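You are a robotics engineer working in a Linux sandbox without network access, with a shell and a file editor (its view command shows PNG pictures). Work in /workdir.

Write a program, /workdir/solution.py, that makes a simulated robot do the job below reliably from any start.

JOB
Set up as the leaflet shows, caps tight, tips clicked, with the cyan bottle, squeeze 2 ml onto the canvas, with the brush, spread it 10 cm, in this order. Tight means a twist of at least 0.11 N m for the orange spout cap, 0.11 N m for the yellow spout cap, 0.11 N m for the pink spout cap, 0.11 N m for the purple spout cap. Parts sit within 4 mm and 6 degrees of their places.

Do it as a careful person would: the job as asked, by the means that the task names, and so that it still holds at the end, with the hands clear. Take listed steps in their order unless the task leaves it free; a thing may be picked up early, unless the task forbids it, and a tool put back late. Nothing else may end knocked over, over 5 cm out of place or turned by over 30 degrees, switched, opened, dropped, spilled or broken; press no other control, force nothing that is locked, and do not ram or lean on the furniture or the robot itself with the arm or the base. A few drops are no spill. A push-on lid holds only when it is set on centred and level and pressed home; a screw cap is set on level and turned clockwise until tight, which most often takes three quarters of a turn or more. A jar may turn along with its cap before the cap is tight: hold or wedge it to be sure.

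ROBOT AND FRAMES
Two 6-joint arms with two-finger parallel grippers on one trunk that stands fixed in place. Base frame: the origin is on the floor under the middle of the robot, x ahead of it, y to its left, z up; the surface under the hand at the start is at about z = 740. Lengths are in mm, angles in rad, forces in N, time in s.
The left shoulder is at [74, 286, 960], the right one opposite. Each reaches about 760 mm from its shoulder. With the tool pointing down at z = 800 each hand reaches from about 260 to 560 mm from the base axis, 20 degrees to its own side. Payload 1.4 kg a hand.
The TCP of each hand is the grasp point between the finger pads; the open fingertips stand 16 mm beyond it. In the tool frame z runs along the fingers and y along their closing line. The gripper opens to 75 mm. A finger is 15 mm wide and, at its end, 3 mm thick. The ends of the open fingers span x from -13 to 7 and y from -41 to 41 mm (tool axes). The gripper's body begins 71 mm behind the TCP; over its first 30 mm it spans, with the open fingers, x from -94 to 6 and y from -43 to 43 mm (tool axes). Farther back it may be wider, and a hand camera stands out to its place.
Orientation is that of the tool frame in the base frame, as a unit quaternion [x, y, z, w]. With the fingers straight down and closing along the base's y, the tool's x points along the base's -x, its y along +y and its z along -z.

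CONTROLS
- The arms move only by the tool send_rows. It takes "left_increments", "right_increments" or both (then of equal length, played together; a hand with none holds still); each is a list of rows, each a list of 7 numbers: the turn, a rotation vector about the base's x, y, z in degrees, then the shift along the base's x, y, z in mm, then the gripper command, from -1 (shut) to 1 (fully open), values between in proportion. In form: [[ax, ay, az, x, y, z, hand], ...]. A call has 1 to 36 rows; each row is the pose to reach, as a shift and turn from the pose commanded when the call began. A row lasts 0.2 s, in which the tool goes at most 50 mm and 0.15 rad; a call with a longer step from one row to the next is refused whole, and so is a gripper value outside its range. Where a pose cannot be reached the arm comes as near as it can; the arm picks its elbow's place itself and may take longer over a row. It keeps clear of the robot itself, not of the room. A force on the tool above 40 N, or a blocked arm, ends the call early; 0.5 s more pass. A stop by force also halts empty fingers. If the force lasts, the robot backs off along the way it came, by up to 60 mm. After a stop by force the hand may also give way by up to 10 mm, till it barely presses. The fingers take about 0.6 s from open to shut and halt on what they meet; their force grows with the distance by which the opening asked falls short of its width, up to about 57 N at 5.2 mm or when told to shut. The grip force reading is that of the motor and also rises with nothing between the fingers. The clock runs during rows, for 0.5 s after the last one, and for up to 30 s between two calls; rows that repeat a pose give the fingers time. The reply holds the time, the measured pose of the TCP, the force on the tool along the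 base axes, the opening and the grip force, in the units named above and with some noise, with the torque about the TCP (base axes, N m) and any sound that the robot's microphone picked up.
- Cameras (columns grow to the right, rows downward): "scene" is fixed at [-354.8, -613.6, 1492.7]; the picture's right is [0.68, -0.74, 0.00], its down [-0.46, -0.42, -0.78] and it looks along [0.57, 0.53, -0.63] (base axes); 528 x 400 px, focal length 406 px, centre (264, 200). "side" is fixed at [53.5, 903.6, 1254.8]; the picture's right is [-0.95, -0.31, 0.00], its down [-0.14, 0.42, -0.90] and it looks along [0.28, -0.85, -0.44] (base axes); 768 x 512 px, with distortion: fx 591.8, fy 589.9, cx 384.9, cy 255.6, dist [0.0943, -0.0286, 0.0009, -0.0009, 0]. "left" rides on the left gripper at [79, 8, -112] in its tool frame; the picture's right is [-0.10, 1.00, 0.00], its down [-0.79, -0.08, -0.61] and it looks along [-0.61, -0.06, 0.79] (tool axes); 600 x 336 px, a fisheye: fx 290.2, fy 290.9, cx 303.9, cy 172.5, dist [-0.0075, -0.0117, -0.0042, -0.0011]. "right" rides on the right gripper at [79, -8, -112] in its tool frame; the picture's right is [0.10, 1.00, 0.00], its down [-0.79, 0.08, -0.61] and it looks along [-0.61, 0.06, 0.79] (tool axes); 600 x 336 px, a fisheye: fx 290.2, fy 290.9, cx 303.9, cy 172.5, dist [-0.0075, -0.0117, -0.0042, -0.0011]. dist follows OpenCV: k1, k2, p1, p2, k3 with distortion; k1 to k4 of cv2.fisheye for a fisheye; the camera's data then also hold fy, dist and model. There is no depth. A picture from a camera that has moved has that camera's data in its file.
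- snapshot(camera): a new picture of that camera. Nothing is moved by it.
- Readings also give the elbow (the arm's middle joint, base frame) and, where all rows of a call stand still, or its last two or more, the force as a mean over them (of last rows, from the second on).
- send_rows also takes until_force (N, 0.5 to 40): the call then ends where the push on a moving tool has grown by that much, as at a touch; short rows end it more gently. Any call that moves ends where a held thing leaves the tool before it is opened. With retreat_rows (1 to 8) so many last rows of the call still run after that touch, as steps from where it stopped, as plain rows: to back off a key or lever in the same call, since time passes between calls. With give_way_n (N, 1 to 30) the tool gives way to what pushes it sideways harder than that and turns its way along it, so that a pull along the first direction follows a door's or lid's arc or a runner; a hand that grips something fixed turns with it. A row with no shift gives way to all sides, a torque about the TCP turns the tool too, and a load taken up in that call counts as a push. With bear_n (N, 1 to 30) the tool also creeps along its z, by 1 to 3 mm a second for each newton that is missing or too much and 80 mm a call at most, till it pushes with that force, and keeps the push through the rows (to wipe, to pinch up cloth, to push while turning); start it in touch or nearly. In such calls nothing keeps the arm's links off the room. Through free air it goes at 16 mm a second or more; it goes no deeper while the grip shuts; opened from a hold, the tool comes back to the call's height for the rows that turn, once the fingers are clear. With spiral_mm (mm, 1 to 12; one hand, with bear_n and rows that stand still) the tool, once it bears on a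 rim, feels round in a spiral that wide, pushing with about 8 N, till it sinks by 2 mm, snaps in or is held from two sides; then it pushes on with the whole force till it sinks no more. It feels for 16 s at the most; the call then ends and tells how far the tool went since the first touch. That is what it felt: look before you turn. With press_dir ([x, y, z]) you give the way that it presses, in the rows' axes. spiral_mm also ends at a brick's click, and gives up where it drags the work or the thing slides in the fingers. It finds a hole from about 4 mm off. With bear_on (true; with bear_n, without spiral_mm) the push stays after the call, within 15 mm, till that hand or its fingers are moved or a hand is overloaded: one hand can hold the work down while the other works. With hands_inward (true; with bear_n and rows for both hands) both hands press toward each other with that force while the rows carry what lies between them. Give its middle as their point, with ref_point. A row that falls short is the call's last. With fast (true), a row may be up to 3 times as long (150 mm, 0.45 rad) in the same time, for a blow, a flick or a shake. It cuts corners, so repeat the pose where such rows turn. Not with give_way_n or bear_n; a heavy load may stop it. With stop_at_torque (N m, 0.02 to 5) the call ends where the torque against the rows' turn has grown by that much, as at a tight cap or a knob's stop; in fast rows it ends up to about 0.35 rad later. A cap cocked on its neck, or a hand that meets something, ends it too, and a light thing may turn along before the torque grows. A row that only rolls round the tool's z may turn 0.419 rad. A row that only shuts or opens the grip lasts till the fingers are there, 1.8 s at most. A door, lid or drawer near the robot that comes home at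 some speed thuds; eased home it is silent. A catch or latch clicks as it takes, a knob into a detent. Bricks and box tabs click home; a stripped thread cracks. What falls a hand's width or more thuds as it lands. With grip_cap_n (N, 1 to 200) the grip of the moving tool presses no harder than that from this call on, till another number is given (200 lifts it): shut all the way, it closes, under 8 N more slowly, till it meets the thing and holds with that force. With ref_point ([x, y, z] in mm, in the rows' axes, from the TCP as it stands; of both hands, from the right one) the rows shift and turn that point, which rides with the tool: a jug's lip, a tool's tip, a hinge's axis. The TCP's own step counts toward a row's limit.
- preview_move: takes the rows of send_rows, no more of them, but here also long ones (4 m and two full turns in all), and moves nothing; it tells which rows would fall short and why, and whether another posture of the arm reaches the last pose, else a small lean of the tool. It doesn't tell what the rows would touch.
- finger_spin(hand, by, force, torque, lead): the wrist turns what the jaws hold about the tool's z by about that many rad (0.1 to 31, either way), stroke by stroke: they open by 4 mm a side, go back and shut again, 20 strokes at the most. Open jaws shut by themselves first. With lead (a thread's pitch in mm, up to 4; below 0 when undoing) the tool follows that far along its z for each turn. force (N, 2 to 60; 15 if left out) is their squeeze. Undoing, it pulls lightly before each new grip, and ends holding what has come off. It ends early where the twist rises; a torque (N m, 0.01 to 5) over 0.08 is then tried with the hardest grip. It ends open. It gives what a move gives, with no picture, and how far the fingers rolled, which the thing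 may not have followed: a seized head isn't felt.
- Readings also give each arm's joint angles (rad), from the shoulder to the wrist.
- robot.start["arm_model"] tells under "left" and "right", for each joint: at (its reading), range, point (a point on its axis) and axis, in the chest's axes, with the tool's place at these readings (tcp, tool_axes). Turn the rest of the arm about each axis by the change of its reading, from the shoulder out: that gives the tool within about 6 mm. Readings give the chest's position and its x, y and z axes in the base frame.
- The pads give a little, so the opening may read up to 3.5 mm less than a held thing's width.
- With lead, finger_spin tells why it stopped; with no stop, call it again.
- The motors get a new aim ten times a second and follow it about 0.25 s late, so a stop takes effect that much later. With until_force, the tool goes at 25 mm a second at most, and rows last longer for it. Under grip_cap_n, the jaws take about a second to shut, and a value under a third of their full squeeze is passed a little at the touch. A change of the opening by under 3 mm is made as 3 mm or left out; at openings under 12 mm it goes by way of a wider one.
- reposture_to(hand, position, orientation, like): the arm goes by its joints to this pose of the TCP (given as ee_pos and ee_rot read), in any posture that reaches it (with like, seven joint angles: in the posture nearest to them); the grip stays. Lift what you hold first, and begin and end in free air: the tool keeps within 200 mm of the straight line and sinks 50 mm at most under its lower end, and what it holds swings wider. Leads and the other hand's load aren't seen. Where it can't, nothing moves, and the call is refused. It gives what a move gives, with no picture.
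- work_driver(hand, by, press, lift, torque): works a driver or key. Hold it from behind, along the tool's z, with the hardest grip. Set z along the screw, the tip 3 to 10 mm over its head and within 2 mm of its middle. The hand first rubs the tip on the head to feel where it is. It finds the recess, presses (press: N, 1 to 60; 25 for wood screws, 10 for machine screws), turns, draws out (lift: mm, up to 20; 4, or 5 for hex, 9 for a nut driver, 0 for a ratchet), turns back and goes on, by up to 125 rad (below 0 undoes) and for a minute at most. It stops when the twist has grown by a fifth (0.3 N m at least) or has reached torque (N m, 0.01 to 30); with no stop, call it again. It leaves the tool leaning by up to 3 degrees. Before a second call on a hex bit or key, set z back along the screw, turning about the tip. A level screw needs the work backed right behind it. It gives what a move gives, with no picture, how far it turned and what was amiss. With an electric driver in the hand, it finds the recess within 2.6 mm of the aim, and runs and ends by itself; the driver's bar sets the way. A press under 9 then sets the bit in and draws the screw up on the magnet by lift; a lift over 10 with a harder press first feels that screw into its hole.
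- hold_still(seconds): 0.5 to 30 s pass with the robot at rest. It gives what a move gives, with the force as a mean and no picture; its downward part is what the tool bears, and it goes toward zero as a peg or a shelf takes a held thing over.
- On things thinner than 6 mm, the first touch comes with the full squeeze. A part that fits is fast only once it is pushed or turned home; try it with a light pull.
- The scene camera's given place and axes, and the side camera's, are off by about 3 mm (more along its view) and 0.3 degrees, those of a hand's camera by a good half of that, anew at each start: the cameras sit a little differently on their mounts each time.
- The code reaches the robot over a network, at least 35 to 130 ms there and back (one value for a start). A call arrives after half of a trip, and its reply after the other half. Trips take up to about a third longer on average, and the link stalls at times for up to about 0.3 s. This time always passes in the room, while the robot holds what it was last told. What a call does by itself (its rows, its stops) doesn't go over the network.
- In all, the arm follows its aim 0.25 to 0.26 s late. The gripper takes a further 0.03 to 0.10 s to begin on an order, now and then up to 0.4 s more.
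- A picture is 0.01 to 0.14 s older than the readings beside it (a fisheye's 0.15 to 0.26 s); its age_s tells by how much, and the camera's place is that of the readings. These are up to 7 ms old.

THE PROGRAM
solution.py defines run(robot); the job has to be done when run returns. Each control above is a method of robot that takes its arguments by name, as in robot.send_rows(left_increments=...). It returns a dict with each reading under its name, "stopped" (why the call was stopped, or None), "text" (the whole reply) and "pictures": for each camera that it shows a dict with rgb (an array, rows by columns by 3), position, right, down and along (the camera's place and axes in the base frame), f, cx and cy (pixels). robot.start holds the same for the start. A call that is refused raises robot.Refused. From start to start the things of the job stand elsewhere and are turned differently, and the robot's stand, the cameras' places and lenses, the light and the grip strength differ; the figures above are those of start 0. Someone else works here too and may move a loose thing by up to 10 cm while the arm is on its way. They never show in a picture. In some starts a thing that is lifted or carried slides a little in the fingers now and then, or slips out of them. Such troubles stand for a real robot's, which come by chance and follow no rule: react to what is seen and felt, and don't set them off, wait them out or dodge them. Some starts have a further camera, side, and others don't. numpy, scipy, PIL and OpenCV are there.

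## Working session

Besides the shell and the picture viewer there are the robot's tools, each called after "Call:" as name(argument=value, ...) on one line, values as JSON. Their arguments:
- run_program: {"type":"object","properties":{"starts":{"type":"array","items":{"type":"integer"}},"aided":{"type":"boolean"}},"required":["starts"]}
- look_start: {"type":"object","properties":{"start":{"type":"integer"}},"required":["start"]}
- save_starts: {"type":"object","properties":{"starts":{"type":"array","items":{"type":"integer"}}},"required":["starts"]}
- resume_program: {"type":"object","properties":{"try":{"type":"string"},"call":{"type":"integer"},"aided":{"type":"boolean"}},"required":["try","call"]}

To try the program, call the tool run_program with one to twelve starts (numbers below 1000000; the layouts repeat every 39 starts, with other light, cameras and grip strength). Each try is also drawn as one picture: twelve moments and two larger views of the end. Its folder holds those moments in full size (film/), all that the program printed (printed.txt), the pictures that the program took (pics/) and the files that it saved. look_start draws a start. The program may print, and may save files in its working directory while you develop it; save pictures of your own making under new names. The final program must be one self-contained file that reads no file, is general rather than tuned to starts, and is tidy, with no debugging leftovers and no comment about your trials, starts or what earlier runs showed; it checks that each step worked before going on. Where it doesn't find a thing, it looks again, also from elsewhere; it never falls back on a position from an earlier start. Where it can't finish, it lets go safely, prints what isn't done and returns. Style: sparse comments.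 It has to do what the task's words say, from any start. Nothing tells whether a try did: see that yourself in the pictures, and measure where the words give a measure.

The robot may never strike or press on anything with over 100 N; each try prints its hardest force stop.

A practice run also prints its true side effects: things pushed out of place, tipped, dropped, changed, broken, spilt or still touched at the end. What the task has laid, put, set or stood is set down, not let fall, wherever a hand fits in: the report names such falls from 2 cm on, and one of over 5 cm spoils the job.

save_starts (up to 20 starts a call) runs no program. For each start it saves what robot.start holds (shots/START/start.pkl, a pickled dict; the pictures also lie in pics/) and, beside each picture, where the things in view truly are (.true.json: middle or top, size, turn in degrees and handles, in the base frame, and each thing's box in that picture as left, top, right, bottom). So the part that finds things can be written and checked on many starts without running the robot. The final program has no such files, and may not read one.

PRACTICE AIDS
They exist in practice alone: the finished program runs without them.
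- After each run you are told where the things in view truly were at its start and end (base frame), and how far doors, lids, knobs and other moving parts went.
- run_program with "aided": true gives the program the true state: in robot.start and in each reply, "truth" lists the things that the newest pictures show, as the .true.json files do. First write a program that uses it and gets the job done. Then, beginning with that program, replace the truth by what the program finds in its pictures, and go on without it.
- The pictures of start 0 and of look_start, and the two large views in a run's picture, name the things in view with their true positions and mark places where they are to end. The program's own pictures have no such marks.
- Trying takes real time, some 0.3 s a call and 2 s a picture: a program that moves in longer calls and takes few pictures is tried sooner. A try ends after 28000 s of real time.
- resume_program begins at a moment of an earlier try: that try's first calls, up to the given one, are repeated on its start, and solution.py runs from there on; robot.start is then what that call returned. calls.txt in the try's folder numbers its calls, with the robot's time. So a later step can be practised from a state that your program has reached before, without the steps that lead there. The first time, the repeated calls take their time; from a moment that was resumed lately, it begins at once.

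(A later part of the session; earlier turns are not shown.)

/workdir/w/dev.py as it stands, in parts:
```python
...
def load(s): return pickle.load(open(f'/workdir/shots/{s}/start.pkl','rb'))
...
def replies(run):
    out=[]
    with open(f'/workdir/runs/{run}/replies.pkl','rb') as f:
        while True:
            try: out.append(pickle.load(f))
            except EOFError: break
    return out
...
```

```bash
cd /workdir/w; cat src/g_job.py src/h_paint.py
```

```text
# ---------------------------------------------------------------- the job

CAP_START, CAP_SEAT, PITCH = 103.3, 97.3, 3.0
CANVAS_LEVEL = MAT + 60.5


def canvas_holds():
    """Level tool poses in the canvas's frame that pinch its edge."""
    edges = [(side * 60, y, 90 + side * 90) for y in np.arange(-112, 113, 16) for side in (1, -1)]
    edges += [(x, side * 122, -90 * side) for x in np.arange(-48, 49, 8) for side in (1, -1)]
    x, y, azimuth, roll = np.array([(x, y, azimuth + swing, roll) for x, y, azimuth in edges
                                    for swing in range(-55, 56, 5) for roll in (90, -90)]).T
    return hand_pose(np.c_[x, y, np.full(len(x), 8.6)], azimuth * DEG, np.pi / 2) @ turn("z", roll * DEG)


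def dipped(tool, angle, pivot=None):
    """Points a level tool downward by an angle, about the middle of its pads or another pivot."""
    pivot = apply(tool, (0, 0, 8))[..., 0, :] if pivot is None else pivot
    return swung(tool, pivot, np.cross((0, 0, 1), tool[..., :3, 2]) * np.asarray(angle)[..., None])


class Job(Hands):
    canvas_dip = 0.0

    def place_riser(self, k):
        site = Site(self.tray, shift(*FRAMES[k], MAT), 5.0)
        waiting = self.risers[k:]
        waiting.sort(key=lambda riser: -1 if riser.carrier else np.inf if riser.lost else self.leg(riser, Site(None, riser.pose), site)[0])
        self.risers[k:] = waiting
        self.move(waiting[0], site)

    def least_dip(self, arm, pose, holds):
        """For each hold on the canvas, how far the hand must point downward to reach it, and at what further cost."""
        dips, costs = np.full((2, len(holds)), np.inf)
        for dip in np.array([0, 3, 5, 7, 10, 13, 16, 20, 24, 28]) * DEG:
            left = np.isinf(dips)
            tools = dipped(pose @ holds[left], dip)
            cost = self.rate_way(arm, np.array([tools, clear_of(self.canvas, tools), shift(0, 0, 35) @ tools]), 36, (self.canvas,))
            dips[left], costs[left] = np.where(cost < 9, dip, np.inf), cost
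        return dips, costs

    def place_canvas(self):
        canvas, arm, allowance = self.canvas, self.arms[0], np.zeros(2)
        self.locate(canvas, 0.0)
        for attempt in range(5):
            if canvas.carrier is self.tray and self.canvas_miss() < 2.6 + 0.2 * attempt:
                return
            self.take_canvas(arm)
            self.lay_canvas(arm, allowance)
            allowance = np.clip(allowance - 0.7 * canvas.local[:2, 3], -8, 8)
        if self.canvas_miss() > 3.6:
            raise Failed("the canvas does not lie in its place")

    def canvas_miss(self):
        return max(norm(self.canvas.local[:2, 3]), abs(heading(self.canvas.local)) / DEG)

    def take_canvas(self, arm):
        canvas, holds = self.canvas, canvas_holds()
        body = np.vstack([HAND_BALLS, np.r_[MOUNTS[arm.side][:3, 3], 18]])
        holds = holds[(canvas.distance(apply(holds, body[:, :3]), np.eye(4)) - body[:, 3]).min(1) > 10]
        end_dips, end_costs = self.least_dip(arm, self.tray.pose @ shift(0, 0, CANVAS_LEVEL), holds)
        holds, end_dips, end_costs = (rows[np.isfinite(end_dips)] for rows in (holds, end_dips, end_costs))
        dips, costs = self.least_dip(arm, canvas.pose, holds)
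        costs += end_costs + (dips / (6 * DEG)) ** 2 + end_dips / DEG
        if not np.isfinite(costs).any():
            raise Failed("the canvas cannot be reached")
        hold, dip, self.canvas_dip = (rows[costs.argmin()] for rows in (holds, dips, end_dips))
        DEV.note("canvas hold", hold[:2, 3], np.arctan2(hold[1, 2], hold[0, 2]) / DEG, hold[2, 1], dip / DEG, self.canvas_dip / DEG, costs.min())  # dev

        planned = canvas.pose
        tool = dipped(planned @ hold, dip)
        self.travel(arm, arm.motors(clear_of(canvas, tool)), 44)
        DEV.draw(self, self.look(arm), "canvas pick", [canvas])  # dev
        arm.settle(clear_of(canvas, tool, 0.6))
        arm.wiggle(arm.motors(tool @ shift(0, 0, np.linspace(-24, 0, 8))), np.linspace(1.3, 0.6, 8))
        DEV.note("at grasp", difference(tool, arm.pose) * D6)  # dev
        arm.grip(0, GRIPS["canvas"][2])
        DEV.note("gripped", difference(tool, arm.pose) * D6)  # dev
        if abs(arm.gap - GRIPS["canvas"][0] + 1) > 4:
            arm.grip(44)
            arm.glide(clear_of(canvas, arm.target), 8.0)
            raise Failed("the fingers missed the canvas")
        arm.take(canvas, inverse(hold))
        sunk = planned[2, 3] - apply(arm.target @ canvas.local, canvas.points)[:, 2].min()
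        arm.glide(shift(0, 0, sunk + 25) @ arm.target, force=(0, 0, GRIPS["canvas"][3]))

    def lay_canvas(self, arm, allowance):
        """Sets the far edge of the canvas on the risers and lets the near one down."""
        canvas, dip = self.canvas, self.canvas_dip

        def level():
            """A canvas that is let down from a slant slides a little away from the hand."""
            tool = self.tray.pose @ shift(*allowance, CANVAS_LEVEL) @ inverse(canvas.local)
            return shift(*tool[:2, 2] * -9 * dip) @ tool

        corners = apply(self.tray.pose, grid((-58, 58), (-121, 121), [CANVAS_LEVEL]))
        pivot = corners[(corners @ level()[:3, 2]).argmax()]

        def slanted(height):
            return shift(0, 0, height) @ dipped(level(), dip, pivot)

        self.travel(arm, arm.motors(slanted(30)))
        self.watch(arm, apply(canvas.pose, canvas.middle)[0], (), False)
        self.measure(arm, self.tray, True, 3.0, 3.0)
        arm.grasp = canvas.local
        for _ in range(3):
            arm.settle(slanted(8))
            self.measure(arm, self.tray, True, 1.5, 1.0)
            DEV.note("canvas miss", difference(arm.pose, slanted(8)) * D6)  # dev
            if norm(difference(arm.pose, slanted(8))[:2]) < 1.5:
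                break
        arm.wiggle(arm.motors(slanted(np.linspace(7, -2, 7))), np.linspace(1.2, 0.6, 7))
        DEV.note("touched", difference(arm.pose, slanted(0)) * D6)  # dev
        DEV.draw(self, self.look(self.other(arm)), "touched", [canvas])  # dev
        share = np.linspace(0, 1, 11)[1:]
        tools = dipped(dipped(level(), dip * (1 - share), pivot), dip * share)
        arm.forget(self.tray.pose @ shift(0, 0, CANVAS_LEVEL), self.tray)
        canvas.level = CANVAS_LEVEL
        arm.play(arm.motors(tools), np.interp(share, (0, 0.3, 0.6, 1), (13, 21, 27, 36)), np.zeros(3), rest=1)
        DEV.draw(self, self.look(self.other(arm)), "lowered", [canvas])  # dev
        arm.glide(clear_of(canvas, arm.target), 8.0)
        self.check_canvas(self.look(self.other(arm)))

    def check_canvas(self, view):
        canvas = self.canvas
        if not self.refit(canvas, view, 5.0, wide=True):
            raise Failed("the canvas is not on the risers")
        self.gauge({canvas: spread((3, 3, 0.5), (0.3, 0.3, 2))}, [view])
        canvas.local = shift(*canvas.local[:2, 3], CANVAS_LEVEL) @ turn("z", heading(canvas.local))
        DEV.note("PLACED canvas", difference(canvas.local, shift(0, 0, CANVAS_LEVEL)) * D6, DEV.true(canvas), self.tray.pose[:2, 3])  # dev

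    def put_away(self, arm):
        if arm.held is self.canvas:
            self.lay_canvas(arm, np.zeros(2))
        else:
            super().put_away(arm)

    def place_bottle(self, k):
        self.move(self.bottles[k], Site(self.tray, shift(*HOLES[k], MAT), RACK_TOP - MAT))

    def sweep(self, cap):
        """The best arm and hold for turning a cap, and the angles between which the hand can swing about it."""
        holds, best = holds_of(cap), (-np.inf,)
        seat = Site(cap.carrier, shift(0, 0, CAP_SEAT), -12)
        for arm in self.arms:
            for hold, tilt, free in zip(holds, TILTS, self.rate(arm, cap, seat, holds) < 9):
                for first in np.flatnonzero(free & ~np.roll(free, 1)):
                    span = 10 * (np.roll(free, -first).argmin() - 1)
                    merit = np.log(min(span, 170) + 1) - 1.5 * tilt ** 2
                    if merit > best[0]:
                        best = merit, arm, hold, 10 * first * DEG, (10 * first + span) * DEG
        if len(best) < 2 or best[3] == best[4]:
            raise Failed(f"the {cap.name} cannot be turned")
        DEV.note("sweep", best[1].side, 180 - lean(best[2]) / DEG, best[3] / DEG, best[4] / DEG)  # dev
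        return best[1:]

    def cap_height(self, arm, cap):
        self.gauge({**self.stack(cap.carrier), cap: spread((0.3, 0.3, 2.5), (0.5, 0.5, 0.01))}, [self.look(arm)])
        cap.local = shift(0, 0, cap.local[2, 3])
        DEV.note("cap height", cap.local[2, 3])  # dev
        return cap.local[2, 3]

    def stroke(self, arm, tool, start, end, press, hard):
        """Grips the cap, turns it while pressing the bottle down so that it stays, lets go and swings back."""
        count = int(np.ceil(abs(end - start) / 0.12))
        if hard:
            angles, loads = np.linspace(start, end, 9), np.interp(np.arange(9), (0, 2, 6), (0, 0.5, 1))
        else:
            angles, loads = np.r_[start, start, np.linspace(start, end, count + 1)], np.r_[0, 0.6, np.ones(count + 1)]
        back = end + (start - end) * ramp(abs(end - start), 0.13)
        easing = np.array([0.7, 0.35, 0] if hard else [0.4, 0])
        turning = len(angles)
        openings = np.r_[np.zeros(turning + len(easing) + 1), np.full(len(back) + 1, 45)]
        angles, loads = np.r_[angles, np.full(len(easing) + 2, end), back], press * np.r_[loads, easing, np.zeros(len(back) + 2)]
        path, forces, twist = arm.motors(tool(angles, -loads / 6)), np.outer(loads, (0, 0, -1)), 0.0
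        cut = turning if hard else len(path)
        through = arm.play(path[:cut], openings[:cut], forces[:cut], grip_cap_n=200)
        if through and hard:
            lag = arm.aim - arm.q - arm.bias - arm.windup(arm.goal, arm.force)
            twist = (lag[5] - FRICTION[5]) * STIFFNESS[5] / -arm.pose[2, 2]
            DEV.note("TWIST", press, twist, lag * STIFFNESS, arm.gap)  # dev
            through = arm.play(path[cut:], openings[cut:], forces[cut:])
        if not through:
            arm.grip(45)
            arm.glide(tool(start, 1), 24.0)
            arm.settle(tool(start, 1))
        return twist

    def screw(self, k):
        cap = self.caps[k]
        if cap.carrier is not self.bottles[k] or cap.lost:
            self.set_cap(k)
        arm, hold, low, high = self.sweep(cap)
        base = cap.carrier.pose

        def tool(angle, height=0.0):
            return shift(*cap.pose[:3, 3]) @ shift(0, 0, height) @ turn("z", heading(base) + angle) @ hold

        self.travel(arm, arm.motors(tool(high, 24)), 45)
        self.look(arm)
        arm.settle(tool(high, 1))
        for _ in range(4):
            above = self.cap_height(arm, cap) - CAP_SEAT
            angle = np.clip(above + 0.7, 0.3, 4.0) / PITCH * 2 * np.pi
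            count = int(np.ceil(angle / (high - low)))
            for _ in range(count):
                self.stroke(arm, tool, high, high - angle / count, 8, False)
                cap.local = shift(0, 0, max(cap.local[2, 3] - PITCH * angle / count / (2 * np.pi), CAP_SEAT))
            self.calibration.loosen_tray(1.0, 0.2)
            if above < 3.3:
                break
        DEV.truth(self, cap)  # dev
        middle, half = (low + high) / 2, min((high - low) / 2, 22 * DEG)
        arm.play(arm.motors(tool(np.linspace(high, middle + half, 2 + int((high - middle - half) / 0.12)))))
        give = norm(difference(*links(arm.goal + np.array([arm.windup(arm.goal, np.array([0, 0, -1.0])), np.zeros(6)]))[-1])[:3])
        DEV.note("give", give)  # dev
        for _ in range(3):
            self.stroke(arm, tool, middle + half, middle - half, min(22, 195 / give), True)
            DEV.truth(self, cap)  # dev
        above = self.cap_height(arm, cap) - CAP_SEAT
        arm.glide(tool(middle + half, RISE))
        if above > 1.3:
            raise Failed(f"the {cap.name} does not go down its thread")
        cap.local = shift(0, 0, CAP_SEAT)

    def set_cap(self, k):
        self.move(self.caps[k], Site(self.bottles[k], shift(0, 0, CAP_START), 110 - CAP_START))

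    def fit_tip(self, k):
        self.move(self.tips[k], Site(self.caps[k], shift(0, 0, 29.5), 10.5))

    def place_cup(self):
        self.move(self.cup, Site(self.tray, shift(*HOLES[4], MAT), RACK_TOP - MAT))


# ---------------------------------------------------------------- painting

NOZZLE, DRAWN_BACK, BRISTLES = shift(0, 0, -158), shift(0, 0, -50), shift(-122, 0, -2)
CANVAS_TOP = CANVAS_LEVEL + 17.6
DOSE, STROKE, OVERRUN = 2.0, 100.0, 18.0
CELL = 0.5


def paint_patch(view, surface, halves, place, hiders):
    """The cells of a level surface that the patch of cyan paint nearest to a place on it covers."""
    xs, ys = (np.arange(-half, half, CELL) for half in halves)
    cells = grid(xs, ys, [1.0]).reshape(len(xs), len(ys), 3)
    pixels = view.project(apply(surface, cells))
    shown = view.sample(view.clear * (1 - view.silhouette([hull for thing in hiders for hull in thing.hulls()], 3)), pixels, False) > 0
    labels, count = ndimage.label(ndimage.binary_opening((view.sample(view.layer("teal"), pixels) > 0.5) & shown, iterations=3))
    if count == 0:
        return np.zeros((0, 3))
    nearness = np.exp(-(norm(cells[..., :2] - place[:2]) / 25) ** 2)
    patch = labels == 1 + ndimage.sum(nearness, labels, np.arange(count) + 1).argmax()
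    around = ndimage.binary_dilation(patch, iterations=8) & shown
    red = view.sample(view.layer("colour")[..., 0].copy(), pixels)
    edge = (np.median(red[patch]) + np.median(red[ndimage.binary_dilation(around, iterations=4) & ~around])) / 2
    patch = ndimage.binary_fill_holes(around & (red < edge) | ndimage.binary_erosion(patch, iterations=3))
    DEV.patch(view, pixels, patch)  # dev
    return cells[patch]


def volume_of(cells):
    """The ml in a round blob, by the widest circle in it; this paint stands thicker as it grows wider."""
    if len(cells) < 20:
        return 0.0
    index = np.round((cells[:, :2] - cells[:, :2].min(0)) / CELL).astype(int) + 1
    mask = np.zeros(index.max(0) + 2, bool)
    mask[tuple(index.T)] = True
    radius = ndimage.distance_transform_edt(mask).max() * CELL
    DEV.note("blob diameter", 2 * radius, 2 * np.sqrt(len(cells) / np.pi) * CELL)  # dev
    return 1.6e-3 * (np.pi * radius ** 2) ** 1.15


class Painter(Job):
    spot, way, volume, reach = None, None, 0.0, 0.0

    def plan_squeeze(self, place):
        """The best way to hold the cyan bottle's nozzle over a place: (cost, arm, hold, the bottle's pose there)."""
        azimuth, dip, spin = grid(np.arange(0, 360, 15), (30, 40, 50, 60), np.arange(0, 360, 15)).T * DEG
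        poses = shift(*place + (0, 0, 32)) @ turn("z", azimuth) @ turn("y", np.pi / 2 + dip) @ turn("z", spin) @ NOZZLE
        arm, holds, best = self.nearest(self.cyan.pose[:3, 3]), holds_of(self.cyan, TILTS[TILTS > 44 * DEG]), (np.inf,)
        for hold, costs in zip(holds, self.rate(arm, self.cyan, Site(None, self.cyan.pose), holds)):
            way = np.array([poses @ hold, poses @ DRAWN_BACK @ hold])
            there = self.rate_way(arm, way, 45, (self.cyan,)) + 8 * (np.pi / 2 - dip) ** 2
            if costs.min() + there.min() < best[0]:
                best = costs.min() + there.min(), arm, spins_of(self.cyan)[costs.argmin()] @ hold, poses[there.argmin()]
        return best

    def plan_stroke(self, start, end):
        """The best way to drag the bristles from start to end: (cost, arm, hold, the brush's slant)."""
        azimuth, pitch = grid(np.arange(0, 360, 12), (22, 30, 40)).T * DEG
        slants = turn("z", azimuth) @ turn("y", pitch) @ BRISTLES
        trailing = np.c_[np.cos(azimuth), np.sin(azimuth)] @ (start - end)[:2] / norm(start - end)
        way = shift(*np.array([start, (start + end) / 2, end, start + (0, 0, 30), end + (0, 0, 30)]).T)[:, None] @ slants
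        holds = holds_of(self.brush, TILTS[:-3])
        holds, best = shift(-8) @ np.vstack([holds, turn("z", np.pi) @ holds]), (np.inf,)
        for arm in self.arms:
            for hold, cost in zip(holds, self.rate(arm, self.brush, Site(None, self.brush.pose), holds)[:, 0]):
                if cost < best[0]:
                    there = self.rate_way(arm, way @ hold, 18, (self.brush,)) + (np.pi - lean(slants @ hold)) ** 2
                    there += np.where(trailing > -0.1, 8 * (1 - trailing) ** 2, np.inf) + 6 * (pitch - 35 * DEG) ** 2
                    if cost + there.min() < best[0]:
                        best = cost + there.min(), arm, hold, slants[there.argmin()]
        return best

    def plan_painting(self):
        """Where on the canvas the paint is to go, and which way it is to be spread."""
        options = []
        for side in 1, -1:
            ends = np.array([(-15, side * 55, 17.6), (-15, side * (55 - STROKE - OVERRUN), 17.6)])
            start, end = apply(self.canvas.pose, ends)
            a, b = self.plan_squeeze(start), self.plan_stroke(start, end)
            DEV.note("painting", side, a[0], b[0], *([b[1].side, 180 - lean(b[2]) / DEG, heading(b[3]) / DEG, lean(b[3]) / DEG, 180 - lean(b[3] @ b[2]) / DEG] if len(b) > 1 else []))  # dev
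            options.append((a[0] + b[0], ends[0], np.array([0.0, -side, 0.0])))
        return min(options, key=lambda option: option[0])[1:]

    def paint_cells(self, view, hiders):
        return paint_patch(view, self.canvas.pose @ shift(0, 0, 17.6), (60, 123), self.spot, hiders)

    def pulse(self, arm, squeeze):
        jog = np.outer((1, -1, 1, -1, 0), (0, 0, 0, 0, 0.006, 0))
        arm.send(np.r_[arm.aim + jog[0], 0][None], grip_cap_n=squeeze)
        arm.send(np.c_[arm.aim - jog[0] + jog[1:], np.zeros(4)], grip_cap_n=GRIPS["squeeze bottle"][2])

    def squeeze_paint(self):
        cyan = self.cyan
        if self.volume >= DOSE:
            return
        self.locate(cyan)
        if self.spot is None:
            self.spot, self.way = self.plan_painting()
        place = apply(self.canvas.pose, self.spot)[0]
        cost, *plan = self.plan_squeeze(place)
        if np.isinf(cost):
            raise Failed("the cyan bottle cannot be brought over the canvas")
        arm, hold, pose = plan
        self.pick(arm, cyan, hold)
        self.measure(arm, None, False)
        DEV.dose_test(self, arm)  # dev
        self.travel(arm, arm.motors(pose @ inverse(cyan.local)))
        self.watch(arm, place, (self.canvas,), False, 22.0)
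        self.measure(arm, None, False)
        squeeze = 12.0
        for _ in range(12):
            arm.glide(pose @ inverse(cyan.local))
            self.pulse(arm, squeeze)
            arm.glide(pose @ DRAWN_BACK @ inverse(cyan.local))
            cells = self.paint_cells(self.look(self.other(arm)), [cyan, arm.fingers()])
            gain, self.volume = volume_of(cells) - self.volume, volume_of(cells)
            DEV.note("DOSE", squeeze, "volume", self.volume, cells.mean(0) if len(cells) else "")  # dev
            if self.volume >= DOSE:
                self.spot = np.r_[cells.mean(0)[:2], 17.6]
                return self.put_away(arm)
            squeeze += 1.5 * (gain < 0.05)
        raise Failed("too little paint comes out")

    def spread_paint(self):
        brush = self.brush
        self.locate(brush, 2.0)
        start, end = apply(self.canvas.pose, [self.spot - 15 * self.way, self.spot + (STROKE + OVERRUN) * self.way])
        cost, *plan = self.plan_stroke(start, end)
        if np.isinf(cost):
            raise Failed("the brush cannot be brought over the canvas")
        arm, hold, slant = plan
        self.pick(arm, brush, hold)

        def tool(share, height):
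            return shift(0, 0, height) @ shift(*(start + np.multiply.outer(share, end - start)).T) @ slant @ inverse(brush.local)

        for depth in 3, 5:
            self.travel(arm, arm.motors(tool(0, 30)))
            self.measure(arm, None, self.watch(arm, apply(self.canvas.pose, (0, 0, 18))[0], (self.canvas,), False))
            arm.settle(tool(0, 10))
            shares = np.r_[np.zeros(4), np.linspace(0, 1, 25)]
            arm.wiggle(arm.motors(tool(shares, np.interp(np.arange(29), (0, 3), (7, -depth)))), np.full(29, 1.0))
            DEV.both(self, arm, "stroked", [brush])  # dev
            arm.glide(tool(1, 30))
        self.put_away(arm)
        view = self.look_at(apply(self.canvas.pose, (0, 0, 18))[0], (self.canvas,), CANVAS_TOP + 140)
        if view is None:
            raise Failed("the canvas cannot be seen")
        self.check_canvas(view)
        cells = self.paint_cells(view, [each.fingers() for each in self.arms])
        self.reach = ((cells - self.spot) @ self.way).max(initial=0.0)
        DEV.note("SMEAR", self.reach)  # dev
        if self.reach < STROKE + 3:
            raise Failed("the paint is not spread far enough")

    def steps(self):
        """The job's steps in their order, each as (name, method, arguments...)."""
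        parts = ("bottle", self.place_bottle), ("cap", self.screw), ("tip", self.fit_tip)
        return [*((f"riser {k + 1}", self.place_riser, k) for k in range(len(FRAMES))), ("canvas", self.place_canvas),
                *((f"{colour} {part}", step, k) for part, step in parts for k, colour in enumerate(COLOURS)),
                ("drip cup", self.place_cup), ("squeezing the paint", self.squeeze_paint), ("spreading it", self.spread_paint)]


def run(robot):
    job = Painter(robot)
    steps = job.steps()
    try:
        job.survey()
        while steps:
            job.insist(*steps[0][1:])
            steps.pop(0)
        print(f"Done: about {job.volume:.1f} ml of paint, spread by {job.reach / 10:.1f} cm.")
    except Failed as trouble:
        print(f"Stopped, as {trouble}. Not done: {', '.join(step[0] for step in steps)}.")
    job.withdraw()
```

```bash
cd /workdir/w; cat build.py dev.py y5.py dumpall.py lg.sh; wc mock.py devhooks.py t20.py slides.py t43.py
```

```text
import sys,glob,re
src=''.join(open(f).read() for f in sorted(glob.glob('/workdir/w/src/*.py')))
if len(sys.argv)>1 and sys.argv[1]=='final':
    src=''.join(l for l in src.splitlines(True) if not l.rstrip().endswith('# dev'))
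else:
    src+=open('/workdir/w/devhooks.py').read()+''.join('\n\n'+open(f).read() for f in sys.argv[1:])
compile(src,'solution.py','exec')
open('/workdir/solution.py','w').write(src); print(len(src.splitlines()),'lines')
import sys,glob,pickle,json
sys.path.insert(0,'/workdir/w')
src=''.join(open(f).read() for f in sorted(glob.glob('/workdir/w/src/*.py')))+open('/workdir/w/devhooks.py').read()
open('/workdir/w/full.py','w').write(src)
from full import *
from truth import truth
from mont import mont
from PIL import Image, ImageDraw
np.set_printoptions(precision=2,suppress=True,linewidth=170)
def load(s): return pickle.load(open(f'/workdir/shots/{s}/start.pkl','rb'))
def true_tray(s):
    c=[t['centre'] for t in truth(s) if t['name']=='canvas'][0]; return shift(c[0]-81.6,c[1]-335.1,0.)
FOOT=FEET
def lock(cal,h,q,drift,p,gap,white,wide):
    pose,doubt=cal.expect(h,q,drift); v=View(p,pose,doubt); v.hand=h; v.gap=gap; tray=cal.tray()
    v.clear&=1-v.silhouette(finger_hulls(gap),4,MOUNTS[h])
    if h in white: v.white=white[h]
    st=None; big=np.sqrt(doubt.diagonal()[:3].max())>3 or np.sqrt(doubt.diagonal()[3:].max())>0.7*DEG
    if big: st=nudged(pose,search(lambda x:tray_match(v,tray,nudged(pose,x),v.clear*0),doubt,count=1200 if wide else 300))
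    f=fit_camera(v,tray,st,reaches=(8,5,3,2) if big else (5,3,2)); v.share=0 if f is None else f[3]; v.step=np.zeros(6)
    if v.share>0.5:
        v.step=difference(f[0],pose)*[1,1,1,57.3,57.3,57.3]
        v.pose=cal.learn(h,q,drift,*f[:3]); v.doubt=np.linalg.inv(np.linalg.inv(doubt)+f[1])
        if h not in white and v.balance(apply(cal.tray(),BARE_TABLE)): white[h]=v.white
    v.q=q; v.drift=drift
    return v
def old_views(run,s,verbose=False):
    D=pickle.load(open(f'/workdir/runs/{run}/data.pkl','rb'))
    cal=Calibration(); white={}
    for rnd in range(2):
        out=[]; prev={}; cal.covariance=np.diag(cal.SCALE**2) if rnd==0 else cal.covariance
        for i,p in enumerate(D['pics']):
            h=p['cam']
            if h not in FEET: continue
            L=D['log'][p['log']]; q=solve_joints(inverse(FEET[h])@View.stated_pose(p)@inverse(MOUNTS[h]))
            drift=np.clip((q-prev.get(h,q))/0.01,-1,1); prev[h]=q
            v=lock(cal,h,q,drift,p,L[h+'_finger_gap'],white,i==0); v.i=i; out.append(v)
            if verbose and rnd==0: print(i,h,'share %.2f'%v.share,v.step,cal.x[-3:]*[1,1,57.3])
    return out,cal
def true_things(s,T=None):
    out=[]
    for t in T or truth(s):
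        n=t['name']; w=n.split()
        kind,paint={'stool':('riser','sky'),'canvas':('canvas','marble'),'small':('cup','hollow')}.get(w[0]) or (('bottle',w[1]) if w[0]=='short' else (w[2],w[0]))
        th=Thing(n,kind,paint); c=t['centre']
        th.put(shift(c[0],c[1],t['foot_top_z'][0])@turn('z',(t['yaw']+(90 if kind=='canvas' else 0))*DEG)); out.append(th)
    return out
def kit():
    L=[Thing('canvas','canvas','marble'),Thing('brush','brush','orange')]+[Thing(f'riser {i}','riser','sky') for i in range(4)]
    L+=[Thing('cyan bottle','squeeze bottle','teal')]+[Thing(c+' bottle','bottle',c) for c in COLOURS]+[Thing('cup','cup','hollow')]
    return L+[Thing(c+' '+k,k,c) for k in('cap','tip') for c in COLOURS]
def draw(v,things,scale=1.5,others=None):
    im=Image.fromarray(v.rgb).resize((int(v.rgb.shape[1]*scale),int(v.rgb.shape[0]*scale)),Image.BICUBIC); d=ImageDraw.Draw(im)
    for t in things:
        if t.pose is None: continue
        for paint,pts,n,dep in outline(v,t,t.pose,[o for o in (others or things) if o.pose is not None]):
            for x,y in (v.project(apply(t.pose,pts))+0.5)*scale-0.5: d.point((x,y),fill=(0,255,0))
    return im.rotate(180) if v.fisheye else im
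def survey_offline(V,T,verbose=True,s=None):
    tray=Thing('tray','tray'); tray.put(T); known=[tray]; K=kit(); TT=true_things(s) if s is not None else []
    def allowed(p):
        x,y,_=apply(inverse(T),p)[0]; return -200<x<330 and -680<y<600 and not(-87<x and abs(y)<175)
    res=[]
    for t in K:
        t0=time.time(); r=find(t,V,790. if t.kind=='canvas' else TABLE,known,allowed)
        if r is None: res.append((t.name,0,None,None)); verbose and print(t.name,'NONE'); continue
        if r[0]>0.3: t.put(r[1]); t.doubt=r[2]; known.append(t)
        c=[u for u in TT if u.kind==t.kind and u.paint==t.paint]; e=None
        if c:
            P=true_tray(s)@inverse(T)@r[1]; u=min(c,key=lambda u:norm(u.pose[:2,3]-P[:2,3])); e=np.r_[P[:3,3]-u.pose[:3,3],wrap(heading(P)-heading(u.pose),np.pi/2)/DEG if t.kind in HEADINGS else 0]
        res.append((t.name,r[0],r[1],e))
        if verbose: print(t.name.ljust(14),'%.2f'%r[0],r[1][:3,3].round(1),'%.0f'%(heading(r[1])/DEG),e,np.sqrt(r[2].diagonal()[:2]),'%.2fs'%(time.time()-t0))
    return known,res
import time

def replies(run):
    out=[]
    with open(f'/workdir/runs/{run}/replies.pkl','rb') as f:
        while True:
            try: out.append(pickle.load(f))
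            except EOFError: break
    return out
class Replay:
    class Refused(Exception): pass
    def __init__(self,run,skip=0):
        self.R=replies(run); self.start=self.R[0][2]; self.i=1+skip
    def __getattr__(self,name):
        if name.startswith('__'): raise AttributeError(name)
        def call(**kw):
            n,k,r=self.R[self.i]; self.i+=1; assert n==name,(n,name,self.i)
            r=dict(r); r['pictures']={c:dict(p,rgb=cv2.imdecode(p['rgb'],1)) for c,p in r['pictures'].items()}
            return r
        return call
import full, os
def replay_survey(run):
    os.makedirs('/tmp/rp',exist_ok=True); os.chdir('/tmp/rp'); keep=[]
    w=World(Replay(run)); DEV.surveyed=lambda w,v: keep.extend(v); w.survey(); os.chdir('/workdir/w'); return w,keep
def views_of(run,state,skip=lambda i:False):
    """all hand views of a run, placed with the calibration of a saved state"""
    w=thaw(f'/workdir/runs/{state}'); out=[]; gap={}
    for t in w.things: t.local=None
    for i,(n,k,r) in enumerate(replies(run)):
        for s in FEET: gap[s]=r.get(s+'_finger_gap',gap.get(s))
        if n=='snapshot' and k['camera'] in FEET and not skip(i):
            s=k['camera']; p=r['pictures'][s]; p=dict(p,rgb=cv2.imdecode(p['rgb'],1))
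            q=solve_joints(inverse(FEET[s])@View.stated_pose(p)@inverse(MOUNTS[s])); pose,doubt=w.calibration.expect(s,q,0*q)
            v=View(p,pose,doubt+spread(.7,.1)); v.clear&=1-v.silhouette(finger_hulls(gap[s]),3,w.calibration.mount(s)); v.white=w.white[s]; v.side=s; v.call=i; v.gap=gap[s]; v.q=q
            f=fit_camera(v,w.tray.pose); v.share=0 if f is None else f[3]
            if v.share>0.5: v.pose=f[0]
            v.cache={}; out.append(v)
    return w,out
def dose_test(w, arm):
    cyan = w.cyan
    spots = grid((-28, 22), (-90, -30, 30, 90), [17.6])
    wanted = [(50, 0.0), (30, 0.0), (15, 0.0), (30, 0.75), (50, 0.6), (0, 0.0), (40, 0.0), (60, 0.0)]
    free = list(range(len(spots)))
    for dip, closing in wanted:
        best = (np.inf,)
        for i in free:
            place = apply(w.canvas.pose, spots[i])[0]
            azimuth, spin = grid(np.arange(0, 360, 15), np.arange(0, 360, 10)).T * DEG
            poses = shift(*place + (0, 0, 32 + 0.5 * max(30 - dip, 0))) @ turn("z", azimuth) @ turn("y", np.pi / 2 + dip * DEG) @ turn("z", spin) @ NOZZLE
            tools = poses @ inverse(cyan.local)
            cost = w.rate_way(arm, np.array([tools, poses @ DRAWN_BACK @ inverse(cyan.local)]), 45, (cyan,), True) + 200 * (np.abs(tools[:, 2, 1]) - closing) ** 2
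            if cost.min() < best[0]: best = cost.min(), i, poses[cost.argmin()]
        if best[0] > 25:
            DEV.note("DOSETEST none", dip, closing, best[0]); continue
        _, i, pose = best; free.remove(i); place = apply(w.canvas.pose, spots[i])[0]
        try:
            w.travel(arm, arm.motors(pose @ inverse(cyan.local)))
            w.watch(arm, place, (w.canvas,), False, 22.0)
            for _ in range(2):
                arm.glide(pose @ inverse(cyan.local)); w.pulse(arm, 12.0); arm.glide(pose @ DRAWN_BACK @ inverse(cyan.local))
                cells = paint_patch(w.look(w.other(arm)), w.canvas.pose @ shift(*spots[i][:2], 17.6), (28, 29), np.zeros(3), [cyan, arm.fingers()])
                DEV.note("DOSETEST dip", dip, "closing", (pose @ inverse(cyan.local))[2, 1], "volume", volume_of(cells), cells.mean(0) if len(cells) else "", "az", np.arctan2(pose[1, 2], pose[0, 2]) / DEG)
        except Failed as e:
            DEV.note("TROUBLE", e)
    w.put_away(arm)
    raise StopIteration


DEV.dose_test = lambda *a: None


def run(robot):
    w = Painter(Counting(robot)); w.survey(); DEV.save(w, "survey")
    if start_number() in DOSERS: DEV.dose_test = dose_test
    for name, *step in w.steps():
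        DEV.note("STEP", name)
        if start_number() in DOSERS and name == "spreading it": continue
        try:
            w.insist(*step)
        except Failed as e:
            DEV.note("GAVE UP", name, e); print("GAVE UP", name, e)
            if any(a.held for a in w.arms): break
        except StopIteration:
            pass
        except Exception:
            import traceback; DEV.note("CRASH", traceback.format_exc()); print("CRASH", name)
            try: w.recover()
            except Exception: break
        DEV.save(w, name.replace(" ", "_"))
    w.withdraw(); DEV.save(w, "end")
    print(f"volume {w.volume:.2f} reach {w.reach:.0f}")


DOSERS = (13, 14, 16)
"""replay a run with its own code and dump the state at every measure / confirm / own_sight / pick"""
import sys,os,pickle,types,cv2
run=sys.argv[1]
M=types.ModuleType('sol'); sys.modules['sol']=M
exec(open(f'/workdir/runs/{run}/solution.py').read(),M.__dict__)
R=[]
with open(f'/workdir/runs/{run}/replies.pkl','rb') as f:
    while True:
        try: R.append(pickle.load(f))
        except EOFError: break
class Replay:
    class Refused(Exception): pass
    def __init__(self): self.start=R[0][2]; self.i=1
    def __getattr__(self,name):
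        if name.startswith('__'): raise AttributeError(name)
        def call(**kw):
            n,k,r=R[self.i]; self.i+=1; assert n==name,(n,name,self.i)
            r=dict(r); r['pictures']={c:dict(p,rgb=cv2.imdecode(p['rgb'],1)) for c,p in r['pictures'].items()}
            return r
        return call
d=f'/tmp/dump/{run}'; os.makedirs(d,exist_ok=True); os.chdir(d)
M.DEV.draw=lambda *a,**k:None; M.Counting.keep=lambda s,r,*a:setattr(M.DEV,'last_truth',r.get('truth') or getattr(M.DEV,'last_truth',[])); M.DEV.save=lambda *a:None
def dump(tag,w,views,*extra):
    cs=[v.cache for v in views]
    for v in views: v.cache={}
    pickle.dump(dict(state=M.freeze((w,views,extra,M.DEV.last_truth)),calls=M.DEV.calls,n=M.DEV.n),open(f'{M.DEV.calls:04d}_{tag}.pkl','wb'))
    for v,c in zip(views,cs): v.cache=c
old=M.Hands.views_of
def views_of(w,arm,watched):
    v=old(w,arm,watched); f=sys._getframe(1); dump(f.f_code.co_name,w,v,arm,f.f_locals.get('carrier') or f.f_locals.get('site'),f.f_locals.get('thing')); return v
M.Hands.views_of=views_of
oldlook=M.World.look
def look(w,arm):
    v=oldlook(w,arm); n=sys._getframe(1).f_code.co_name
    if n not in('views_of','look_both','survey'): dump(n+('H' if arm.held else ''),w,[v],arm,None,sys._getframe(1).f_locals.get('thing'))
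    return v
M.World.look=look
try: M.run(Replay())
except Exception as e: print(run,'ended',repr(e))
#!/bin/bash
# lg.sh run from to [n] [extra exclusion]
awk -v a="$2" -v b="$3" '{c=substr($1,2)+0} c>=a && c<=b' /workdir/runs/$1/log.txt | grep -v "TEXT \['stops so far: [0-9]*'\]\|   gauge\|viewpoints\|\] tray \|\] view \|seek .* None\|SAVED${5:+\|$5}" | sed -E 's/ c[0-9]+\]/]/; s/ F \[.*T \[[^]]*\]//; s/np.float64//g; s/lag \[[^]]*\] //; s/([0-9]\.[0-9]{2})[0-9]+/\1/g; s/  +/ /g' | cut -c1-170 | head -${4:-60}
   46   157  2883 mock.py
  127   673  6368 devhooks.py
   13    45   745 t20.py
   17    91  1252 slides.py
   27   111  1500 t43.py
  230  1077 12748 total
```

```bash
cd /workdir/w; cat devhooks.py; cat mock.py; cat t20.py; ls /tmp/dump/*| head -50
```

```text
import pickle, time, os
from PIL import Image, ImageDraw
np.set_printoptions(precision=2, suppress=True, linewidth=200)


class Dev:
    def __init__(self):
        self.log, self.n, self.calls, self.t, self.sends = None, 0, 0, 0, []
        self.quiet = False
    def note(self, *a):
        if self.log is None:
            self.log = open("log.txt", "w")
        print(f"[{self.calls} t{self.t:.0f} c{time.process_time():.0f}]", *[f"{x:.2f}" if isinstance(x, (float, np.floating)) else x for x in a], file=self.log, flush=True)
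    def sent(self, arm, reply, options):
        self.t = reply["t"]
        s = arm.side
        self.note("  sent", s[0], "lag", ((arm.aim - arm.q) * 1000).round(), "miss", difference(arm.target, arm.pose)[:3].round(1), "gap", arm.gap, "gf", reply[s + "_grip_force"],
                  "F", reply.get(s + "_mean force", reply[s + "_ft_force"]), "T", reply[s + "_wrist_torque"], options or "", reply["stopped"] or "")
        extra = [l for l in reply["text"].split("\n") if not l.startswith(("t:", "left_", "right_", "chest ", "left joints", "right joints")) and l.strip()]
        if extra and extra != [reply["stopped"]]:
            self.note("  TEXT", extra)
    def viewed(self, world, view):
        self.n += 1
        view.n, self.world = self.n, world
        self.note("view", self.n, view.arm.side, "placed" if view.placed else "-", "tray", world.calibration.x[-3:] * (1, 1, 57.3))
    def draw(self, world, view, tag="", things=None, scale=1.5):
        im = Image.fromarray(view.rgb).resize((int(view.rgb.shape[1] * scale), int(view.rgb.shape[0] * scale)), Image.BICUBIC)
        d = ImageDraw.Draw(im)
        for t in things or world.things:
            if t.local is None or norm(t.pose[:3, 3] - view.eye) > 700: continue
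            for paint, pts, n, dep in outline(view, t, t.pose, world.standing() if things else ()):
                for x, y in (view.project(apply(t.pose, pts)) + 0.5) * scale - 0.5: d.point((x, y), fill=(255, 0, 0) if t.lost else (0, 255, 0))
        P = apply(world.tray.pose, TRAY_POINTS)
        for x, y in (view.project(P)[view.sees(P)] + 0.5) * scale - 0.5: d.point((x, y), fill=(255, 255, 0))
        im = im.rotate(180) if view.fisheye else im
        ImageDraw.Draw(im).text((5, 20), f"{view.n} {tag}", fill=(255, 255, 0))
        os.makedirs("v", exist_ok=True); im.save(f"v/{view.n:03d}.jpg", quality=88)
    def surveyed(self, world, views):
        for v in views: self.draw(world, v, "survey")
        for t in world.things: self.note(t.name, None if t.lost else (t.pose[:3, 3], heading(t.pose) / DEG))
        for side in FEET: self.note(side, world.calibration.part(side) / Calibration.UNITS)
    def save(self, world, name):
        pickle.dump(dict(state=freeze(world), calls=self.calls, n=self.n), open(f"state_{name}.pkl", "wb"))
        self.note("SAVED", name, "call", self.calls)


def freeze(obj):
    import io
    class P(pickle.Pickler):
        def persistent_id(self, o):
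            if isinstance(o, Counting): return "robot"
            if isinstance(o, type) and globals().get(o.__name__) is o and o.__module__ == __name__: return "class " + o.__name__
    b = io.BytesIO(); P(b).dump(obj); return b.getvalue()


def thaw(path, robot=None):
    import io
    D = pickle.load(open(path, "rb"))
    class U(pickle.Unpickler):
        def persistent_load(self, pid): return robot if pid == "robot" else globals()[pid[6:]]
    DEV.calls, DEV.n = D["calls"], D["n"]
    return U(io.BytesIO(D["state"])).load()


class Counting:
    """Counts the calls and keeps the replies for a replay."""
    def __init__(self, robot):
        self.robot, self.start, self.Refused = robot, robot.start, robot.Refused
        self.file = open("replies.pkl", "wb")
        self.keep(robot.start, "start", {})
    def keep(self, reply, name, kw):
        slim = dict(reply); DEV.last_truth = reply.get("truth") or getattr(DEV, "last_truth", [])
        if name != "start":
            slim["pictures"] = {c: dict(p, rgb=cv2.imencode(".png", p["rgb"])[1]) for c, p in (reply.get("pictures") or {}).items()}
        pickle.dump((name, kw, slim), self.file); self.file.flush()
    def __getattr__(self, name):
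        if name.startswith("__"): raise AttributeError(name)
        def call(**kw):
            reply = getattr(self.robot, name)(**kw)
            DEV.calls += 1
            self.keep(reply, name, kw)
            return reply
        return call


DEV = Dev()
D6 = (1, 1, 1, 57.3, 57.3, 57.3)


def dev_truth(world, *things, camera=None):
    if "truth" not in world.robot.start: return
    T = world.robot.snapshot(camera=camera or "scene").get("truth") or []
    if isinstance(T, dict): T = T.get("things", T)
    for t in T:
        if any(x.name.split()[0] in t["name"] for x in things):
            DEV.note("   TRUTH", t["name"], t["centre"], t.get("yaw"), t.get("tilt"))
DEV.truth = dev_truth
def start_number():
    return int(os.getcwd().rsplit("start", 1)[1].split("_")[0])


def dev_both(world, arm, tag, things=None):
    things = things or [arm.held]
    for a in (world.other(arm), arm):
        p = world.robot.snapshot(camera=a.side)["pictures"][a.side]
        DEV.n += 1
        im = Image.fromarray(np.asarray(p["rgb"])[..., :3]).resize((900, 504), Image.BICUBIC).rotate(180)
        ImageDraw.Draw(im).text((5, 20), f"{DEV.n} {tag}", fill=(255, 255, 0)); os.makedirs("v", exist_ok=True); im.save(f"v/{DEV.n:03d}.jpg", quality=90)
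DEV.both = dev_both
def dev_patch(view, pixels, patch):
    im = view.sample(np.ascontiguousarray(view.rgb), pixels).copy()
    marked = im.copy(); marked[patch & ~ndimage.binary_erosion(patch)] = (255, 255, 0)
    os.makedirs("v", exist_ok=True)
    Image.fromarray(np.vstack([marked[::-1, ::-1]])).save(f"v/p{view.n:03d}.png"); DEV.draw(DEV.world, view, "paint", [DEV.world.cyan])
DEV.patch = dev_patch
def dev_true(thing):
    T = getattr(DEV, "last_truth", [])
    if isinstance(T, dict): T = T.get("things", T)
    word = {"riser": "stool", "cup": "small"}.get(thing.kind, thing.kind)
    T = [t for t in T if word in t["name"] and (thing.paint not in COLOURS or thing.paint in t["name"])]
    if not T: return ""
    t = min(T, key=lambda t: norm(np.array(t["centre"]) - thing.pose[:3, 3]))
    return f"| TRUE {t['centre']} yaw {t.get('yaw')} tilt {t.get('tilt')}"
DEV.true = dev_true
DEV.dose_test = lambda *a: None
import sys
extra=sys.argv[1:]
from dev import *
import full
class Mock:
    class Refused(Exception): pass
    def __init__(self,start):
        self.start=start; self.t=0; self.w=None; self.n=0
        self.pose={s:rigid(start[s+'_ee_pos'],Rotation.from_quat(start[s+'_ee_rot']).as_matrix()) for s in FEET}; self.gap={s:75. for s in FEET}
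    def reply(self):
        r=dict(t=self.t,stopped=None,text='heard: snap',pictures={})
        for a in self.w.arms:
            s=a.side; P=FEET[s]@links(a.goal)[-1]
            r.update({s+'_ee_pos':P[:3,3],s+'_ee_rot':Rotation.from_matrix(P[:3,:3]).as_quat(),s+'_finger_gap':self.gap[s],s+'_grip_force':0,s+'_ft_force':[0,0,0],s+'_wrist_torque':[0,0,0]})
        return r
    def send_rows(self,**kw):
        for a in self.w.arms:
            rows=kw.get(a.side+'_increments')
            if rows:
                R=np.array(rows); assert len(R)<=36 and np.abs(R[:,6]).max()<=1 and np.isfinite(R).all()
                P=nudged(np.eye(4),np.vstack([np.zeros(6),np.c_[R[:,3:6],R[:,:3]*DEG]])); d=difference(P[1:],P[:-1])
                assert norm(d[:,:3]).max()<=50 and norm(d[:,3:]).max()<=0.15,(norm(d[:,:3]).max(),norm(d[:,3:]).max())
                self.t+=0.2*len(R)+0.65; g=(R[-1,6]+1)*37.5
                near=[t for t in self.w.things if t.local is not None and t.distance(a.pose[None,:3,3]+8*a.pose[:3,2])[0]<4]
                if near: g=max(g,GRIPS[min(near,key=lambda t:t.distance(a.pose[None,:3,3]+8*a.pose[:3,2])[0]).kind][0]-1)
                self.gap[a.side]=g
        return self.reply()
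    def hold_still(self,seconds): self.t+=seconds; return self.reply()
    def snapshot(self,camera):
        r=self.reply(); p=dict(self.start['pictures'][camera]); self.n+=1
        if camera in FEET:
            a=self.w.arms[camera=='right']; C=FEET[camera]@links(a.q)[-1]@MOUNTS[camera]
            p.update(position=C[:3,3],right=C[:3,0],down=C[:3,1],along=C[:3,2])
        p['rgb']=np.full_like(p['rgb'],128); r['pictures']={camera:p}; return r
def mock_world(state,s,cls=None):
    os.makedirs('/tmp/mock',exist_ok=True); m=Mock(load(s)); w=thaw(state,m); w.__class__=cls or Painter; m.w=w; os.chdir('/tmp/mock')
    c=w.calibration
    if len(c.x)==57:
        n=Calibration(); keep=np.r_[0:21,24:30,30:51,54:63]; n.x[[21,22,23,51,52,53]]=0; n.x[keep]=c.x; n.covariance[np.ix_(keep,keep)]=c.covariance; c.x,c.covariance=n.x,n.covariance
    w.deepest=getattr(w,'deepest',155)
    for t in w.things:
        n=Thing(t.name,t.kind,t.paint); keep={k:getattr(t,k) for k in('carrier','local','doubt','lost')}; t.__dict__.update(n.__dict__); t.__dict__.update(keep)
    for a in w.arms: a.held_gap=0; a.squeeze=0; a.seen=None
    DEV.both=DEV.torque=DEV.patch=lambda *a:None
    full.World.place_view=lambda self,v:False; full.likeness=lambda *a:(0.9,50); DEV.draw=lambda *a,**k:None; DEV.save=lambda *a:None
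    return w,m
from mock import *
run=sys.argv[1]; s=int(run.split('start')[1])
w,m=mock_world(f'/workdir/runs/{run}/state_survey.pkl',s%39)
def ch(arm,cap): return cap.local[2,3]
w.cap_height=ch
full.paint_patch=lambda view,surface,halves,place,hiders: (lambda c:c[norm(c[:,:2])<14]+np.r_[place[:2],0])(grid(np.arange(-15,15,.5),np.arange(-15,15,.5),[1]))
def timed(f,*a):
    t,c,n=m.t,time.process_time(),m.n; f(*a); print(f.__name__,a,'sim %.0f cpu %.1f pics %d'%(m.t-t,time.process_time()-c,m.n-n),flush=True)
for k in range(4): timed(w.place_riser,k)
timed(w.place_canvas)
for f in (w.place_bottle,w.screw,w.fit_tip):
    for k in range(4): timed(f,k)
timed(w.place_cup); timed(w.squeeze_paint); timed(w.spread_paint); print(m.t,m.n,time.process_time())
/tmp/dump/025_start14:
0028_pick.pkl
0032_pickH.pkl
0037_measure.pkl
0040_measure.pkl
0046_set_down.pkl
0049_pick.pkl
0053_pickH.pkl
0058_measure.pkl
0061_measure.pkl
0067_set_down.pkl
0069_pick.pkl
0073_pickH.pkl
0079_measure.pkl
0084_look_at.pkl
0085_look_at.pkl
0086_look_at.pkl
0088_look_at.pkl
0090_pick.pkl
0094_pickH.pkl
0100_measure.pkl
0103_measure.pkl
0106_measure.pkl
0109_measure.pkl
0112_measure.pkl
0117_measure.pkl
0120_measure.pkl
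0123_measure.pkl
0126_measure.pkl
0131_measure.pkl
0134_measure.pkl
0137_measure.pkl
0140_measure.pkl
0145_measure.pkl
0148_measure.pkl
0152_measure.pkl
0158_look_at.pkl
0160_look_at.pkl
0162_look_at.pkl
0163_look_at.pkl
0165_look_at.pkl
0167_look_at.pkl
0169_look_at.pkl
0171_look_at.pkl
0173_look_at.pkl
0174_look_at.pkl
0175_look_at.pkl
0177_look_at.pkl
0179_pick.pkl
0185_look_at.pkl
```

```bash
cd /workdir/w; cat > tr.py <<'E'
"""track the truth of things through the replies of a run: print when a thing's truth changes"""
import sys,pickle,numpy as np
run=sys.argv[1]; words=sys.argv[2].split(',')
lo,hi=(int(sys.argv[3]),int(sys.argv[4])) if len(sys.argv)>4 else (0,1e9)
last={}
with open(f'/workdir/runs/{run}/replies.pkl','rb') as f:
    i=-1
    while True:
        try: n,k,r=pickle.load(f)
        except EOFError: break
        i+=1
        T=r.get('truth') or []
        if isinstance(T,dict): T=T.get('things',T)
        for t in T:
            if any(w in t['name'] for w in words):
                v=np.r_[t['centre'],t.get('yaw') or 0,t.get('tilt') or 0]; o=last.get(t['name'])
                if o is None or np.abs(v-o).max()>0.9:
                    last[t['name']]=v
                    if lo<=i<=hi: print(i,n,k.get('camera',''),t['name'],v.round(1))
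E
python tr.py 025_start17 canvas | tail -12; grep -n "STEP\|TROUBLE\|GAVE" ../runs/025_start17/log.txt | tail -22 | cut -c1-120
```

```text
257 send_rows  canvas [532.   6. 856. -90.   1.]
258 send_rows  canvas [532.   5. 856. -90.   1.]
261 send_rows  canvas [527.  -2. 829. -90.   1.]
264 send_rows  canvas [527.  -2. 831. -90.   1.]
267 send_rows  canvas [528.  -2. 831. -90.   0.]
270 send_rows  canvas [528.  -2. 823. -90.   0.]
614 send_rows  canvas [527.  -1. 823. -90.   0.]
616 send_rows  canvas [535. -35. 823. -80.   0.]
620 send_rows  canvas [533. -34. 823. -80.   0.]
622 send_rows  canvas [533. -35. 823. -80.   0.]
872 send_rows  canvas [532. -34. 823. -80.   0.]
933 send_rows  canvas [532. -34. 823. -81.   0.]
706:[247 t525 c80] STEP canvas
784:[275 t581 c85] STEP orange bottle
883:[316 t670 c94] STEP yellow bottle
980:[356 t752 c103] STEP pink bottle
1049:[383 t806 c108] STEP purple bottle
1109:[405 t846 c112] STEP orange cap
1285:[483 t1052 c121] STEP yellow cap
1510:[568 t1287 c130] STEP pink cap
1693:[632 t1455 c138] STEP purple cap
1836:[687 t1599 c142] STEP orange tip
1862:[696 t1617 c144] TROUBLE the fingers missed the orange tip
1881:[701 t1626 c147] TROUBLE the orange tip has been moved
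1900:[706 t1635 c149] TROUBLE the orange tip has been moved
1919:[711 t1645 c152] TROUBLE the orange tip has been moved
1938:[716 t1654 c154] TROUBLE the orange tip has been moved
1939:[716 t1654 c154] GAVE UP orange tip the orange tip has been moved
1941:[716 t1654 c154] STEP yellow tip
2161:[780 t1775 c167] STEP pink tip
2265:[810 t1827 c173] STEP purple tip
2423:[852 t1907 c181] STEP drip cup
2495:[875 t1944 c183] STEP squeezing the paint
2594:[909 t2022 c188] STEP spreading it
```

```bash
cd /workdir/w; python tr.py 025_start13 canvas | tail -5;  grep -n "STEP\|TROUBLE\|GAVE" ../runs/025_start13/log.txt | tail -8 | cut -c1-120; ls ../runs/025_start13/film ../runs/025_start13
```

```text
118 send_rows  canvas [444.  -5. 883. -87.  17.]
122 send_rows  canvas [433.  -3. 863. -91.  17.]
125 send_rows  canvas [433.  -3. 859. -91.  15.]
127 send_rows  canvas [428.   0. 823. -89.   0.]
595 send_rows  canvas [432.   0. 823. -86.   0.]
1573:[539 t1225 c123] TROUBLE the fingers missed the purple tip
1602:[549 t1244 c125] TROUBLE the fingers missed the purple tip
1635:[561 t1266 c126] TROUBLE the fingers missed the purple tip
1636:[561 t1266 c126] GAVE UP purple tip the fingers missed the purple tip
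1638:[561 t1266 c126] STEP drip cup
1711:[584 t1305 c129] STEP squeezing the paint
1744:[596 t1340 c132] TROUBLE the cyan bottle slipped from the fingers
1773:[596 t1340 c132] STEP spreading it
../runs/025_start13:
calls.txt
film
film.png
log.txt
pics
printed.txt
replies.pkl
solution.py
state_canvas.pkl
state_drip_cup.pkl
state_end.pkl
state_orange_bottle.pkl
state_orange_cap.pkl
state_orange_tip.pkl
state_pink_bottle.pkl
state_pink_cap.pkl
state_pink_tip.pkl
state_purple_bottle.pkl
state_purple_cap.pkl
state_purple_tip.pkl
state_riser_1.pkl
state_riser_2.pkl
state_riser_3.pkl
state_riser_4.pkl
state_squeezing_the_paint.pkl
state_survey.pkl
state_yellow_bottle.pkl
state_yellow_cap.pkl
state_yellow_tip.pkl
v

../runs/025_start13/film:
00_0s.png
01_85s.png
02_134s.png
03_218s.png
04_306s.png
05_481s.png
06_580s.png
07_744s.png
08_866s.png
09_957s.png
10_1123s.png
11_1344s.png
```

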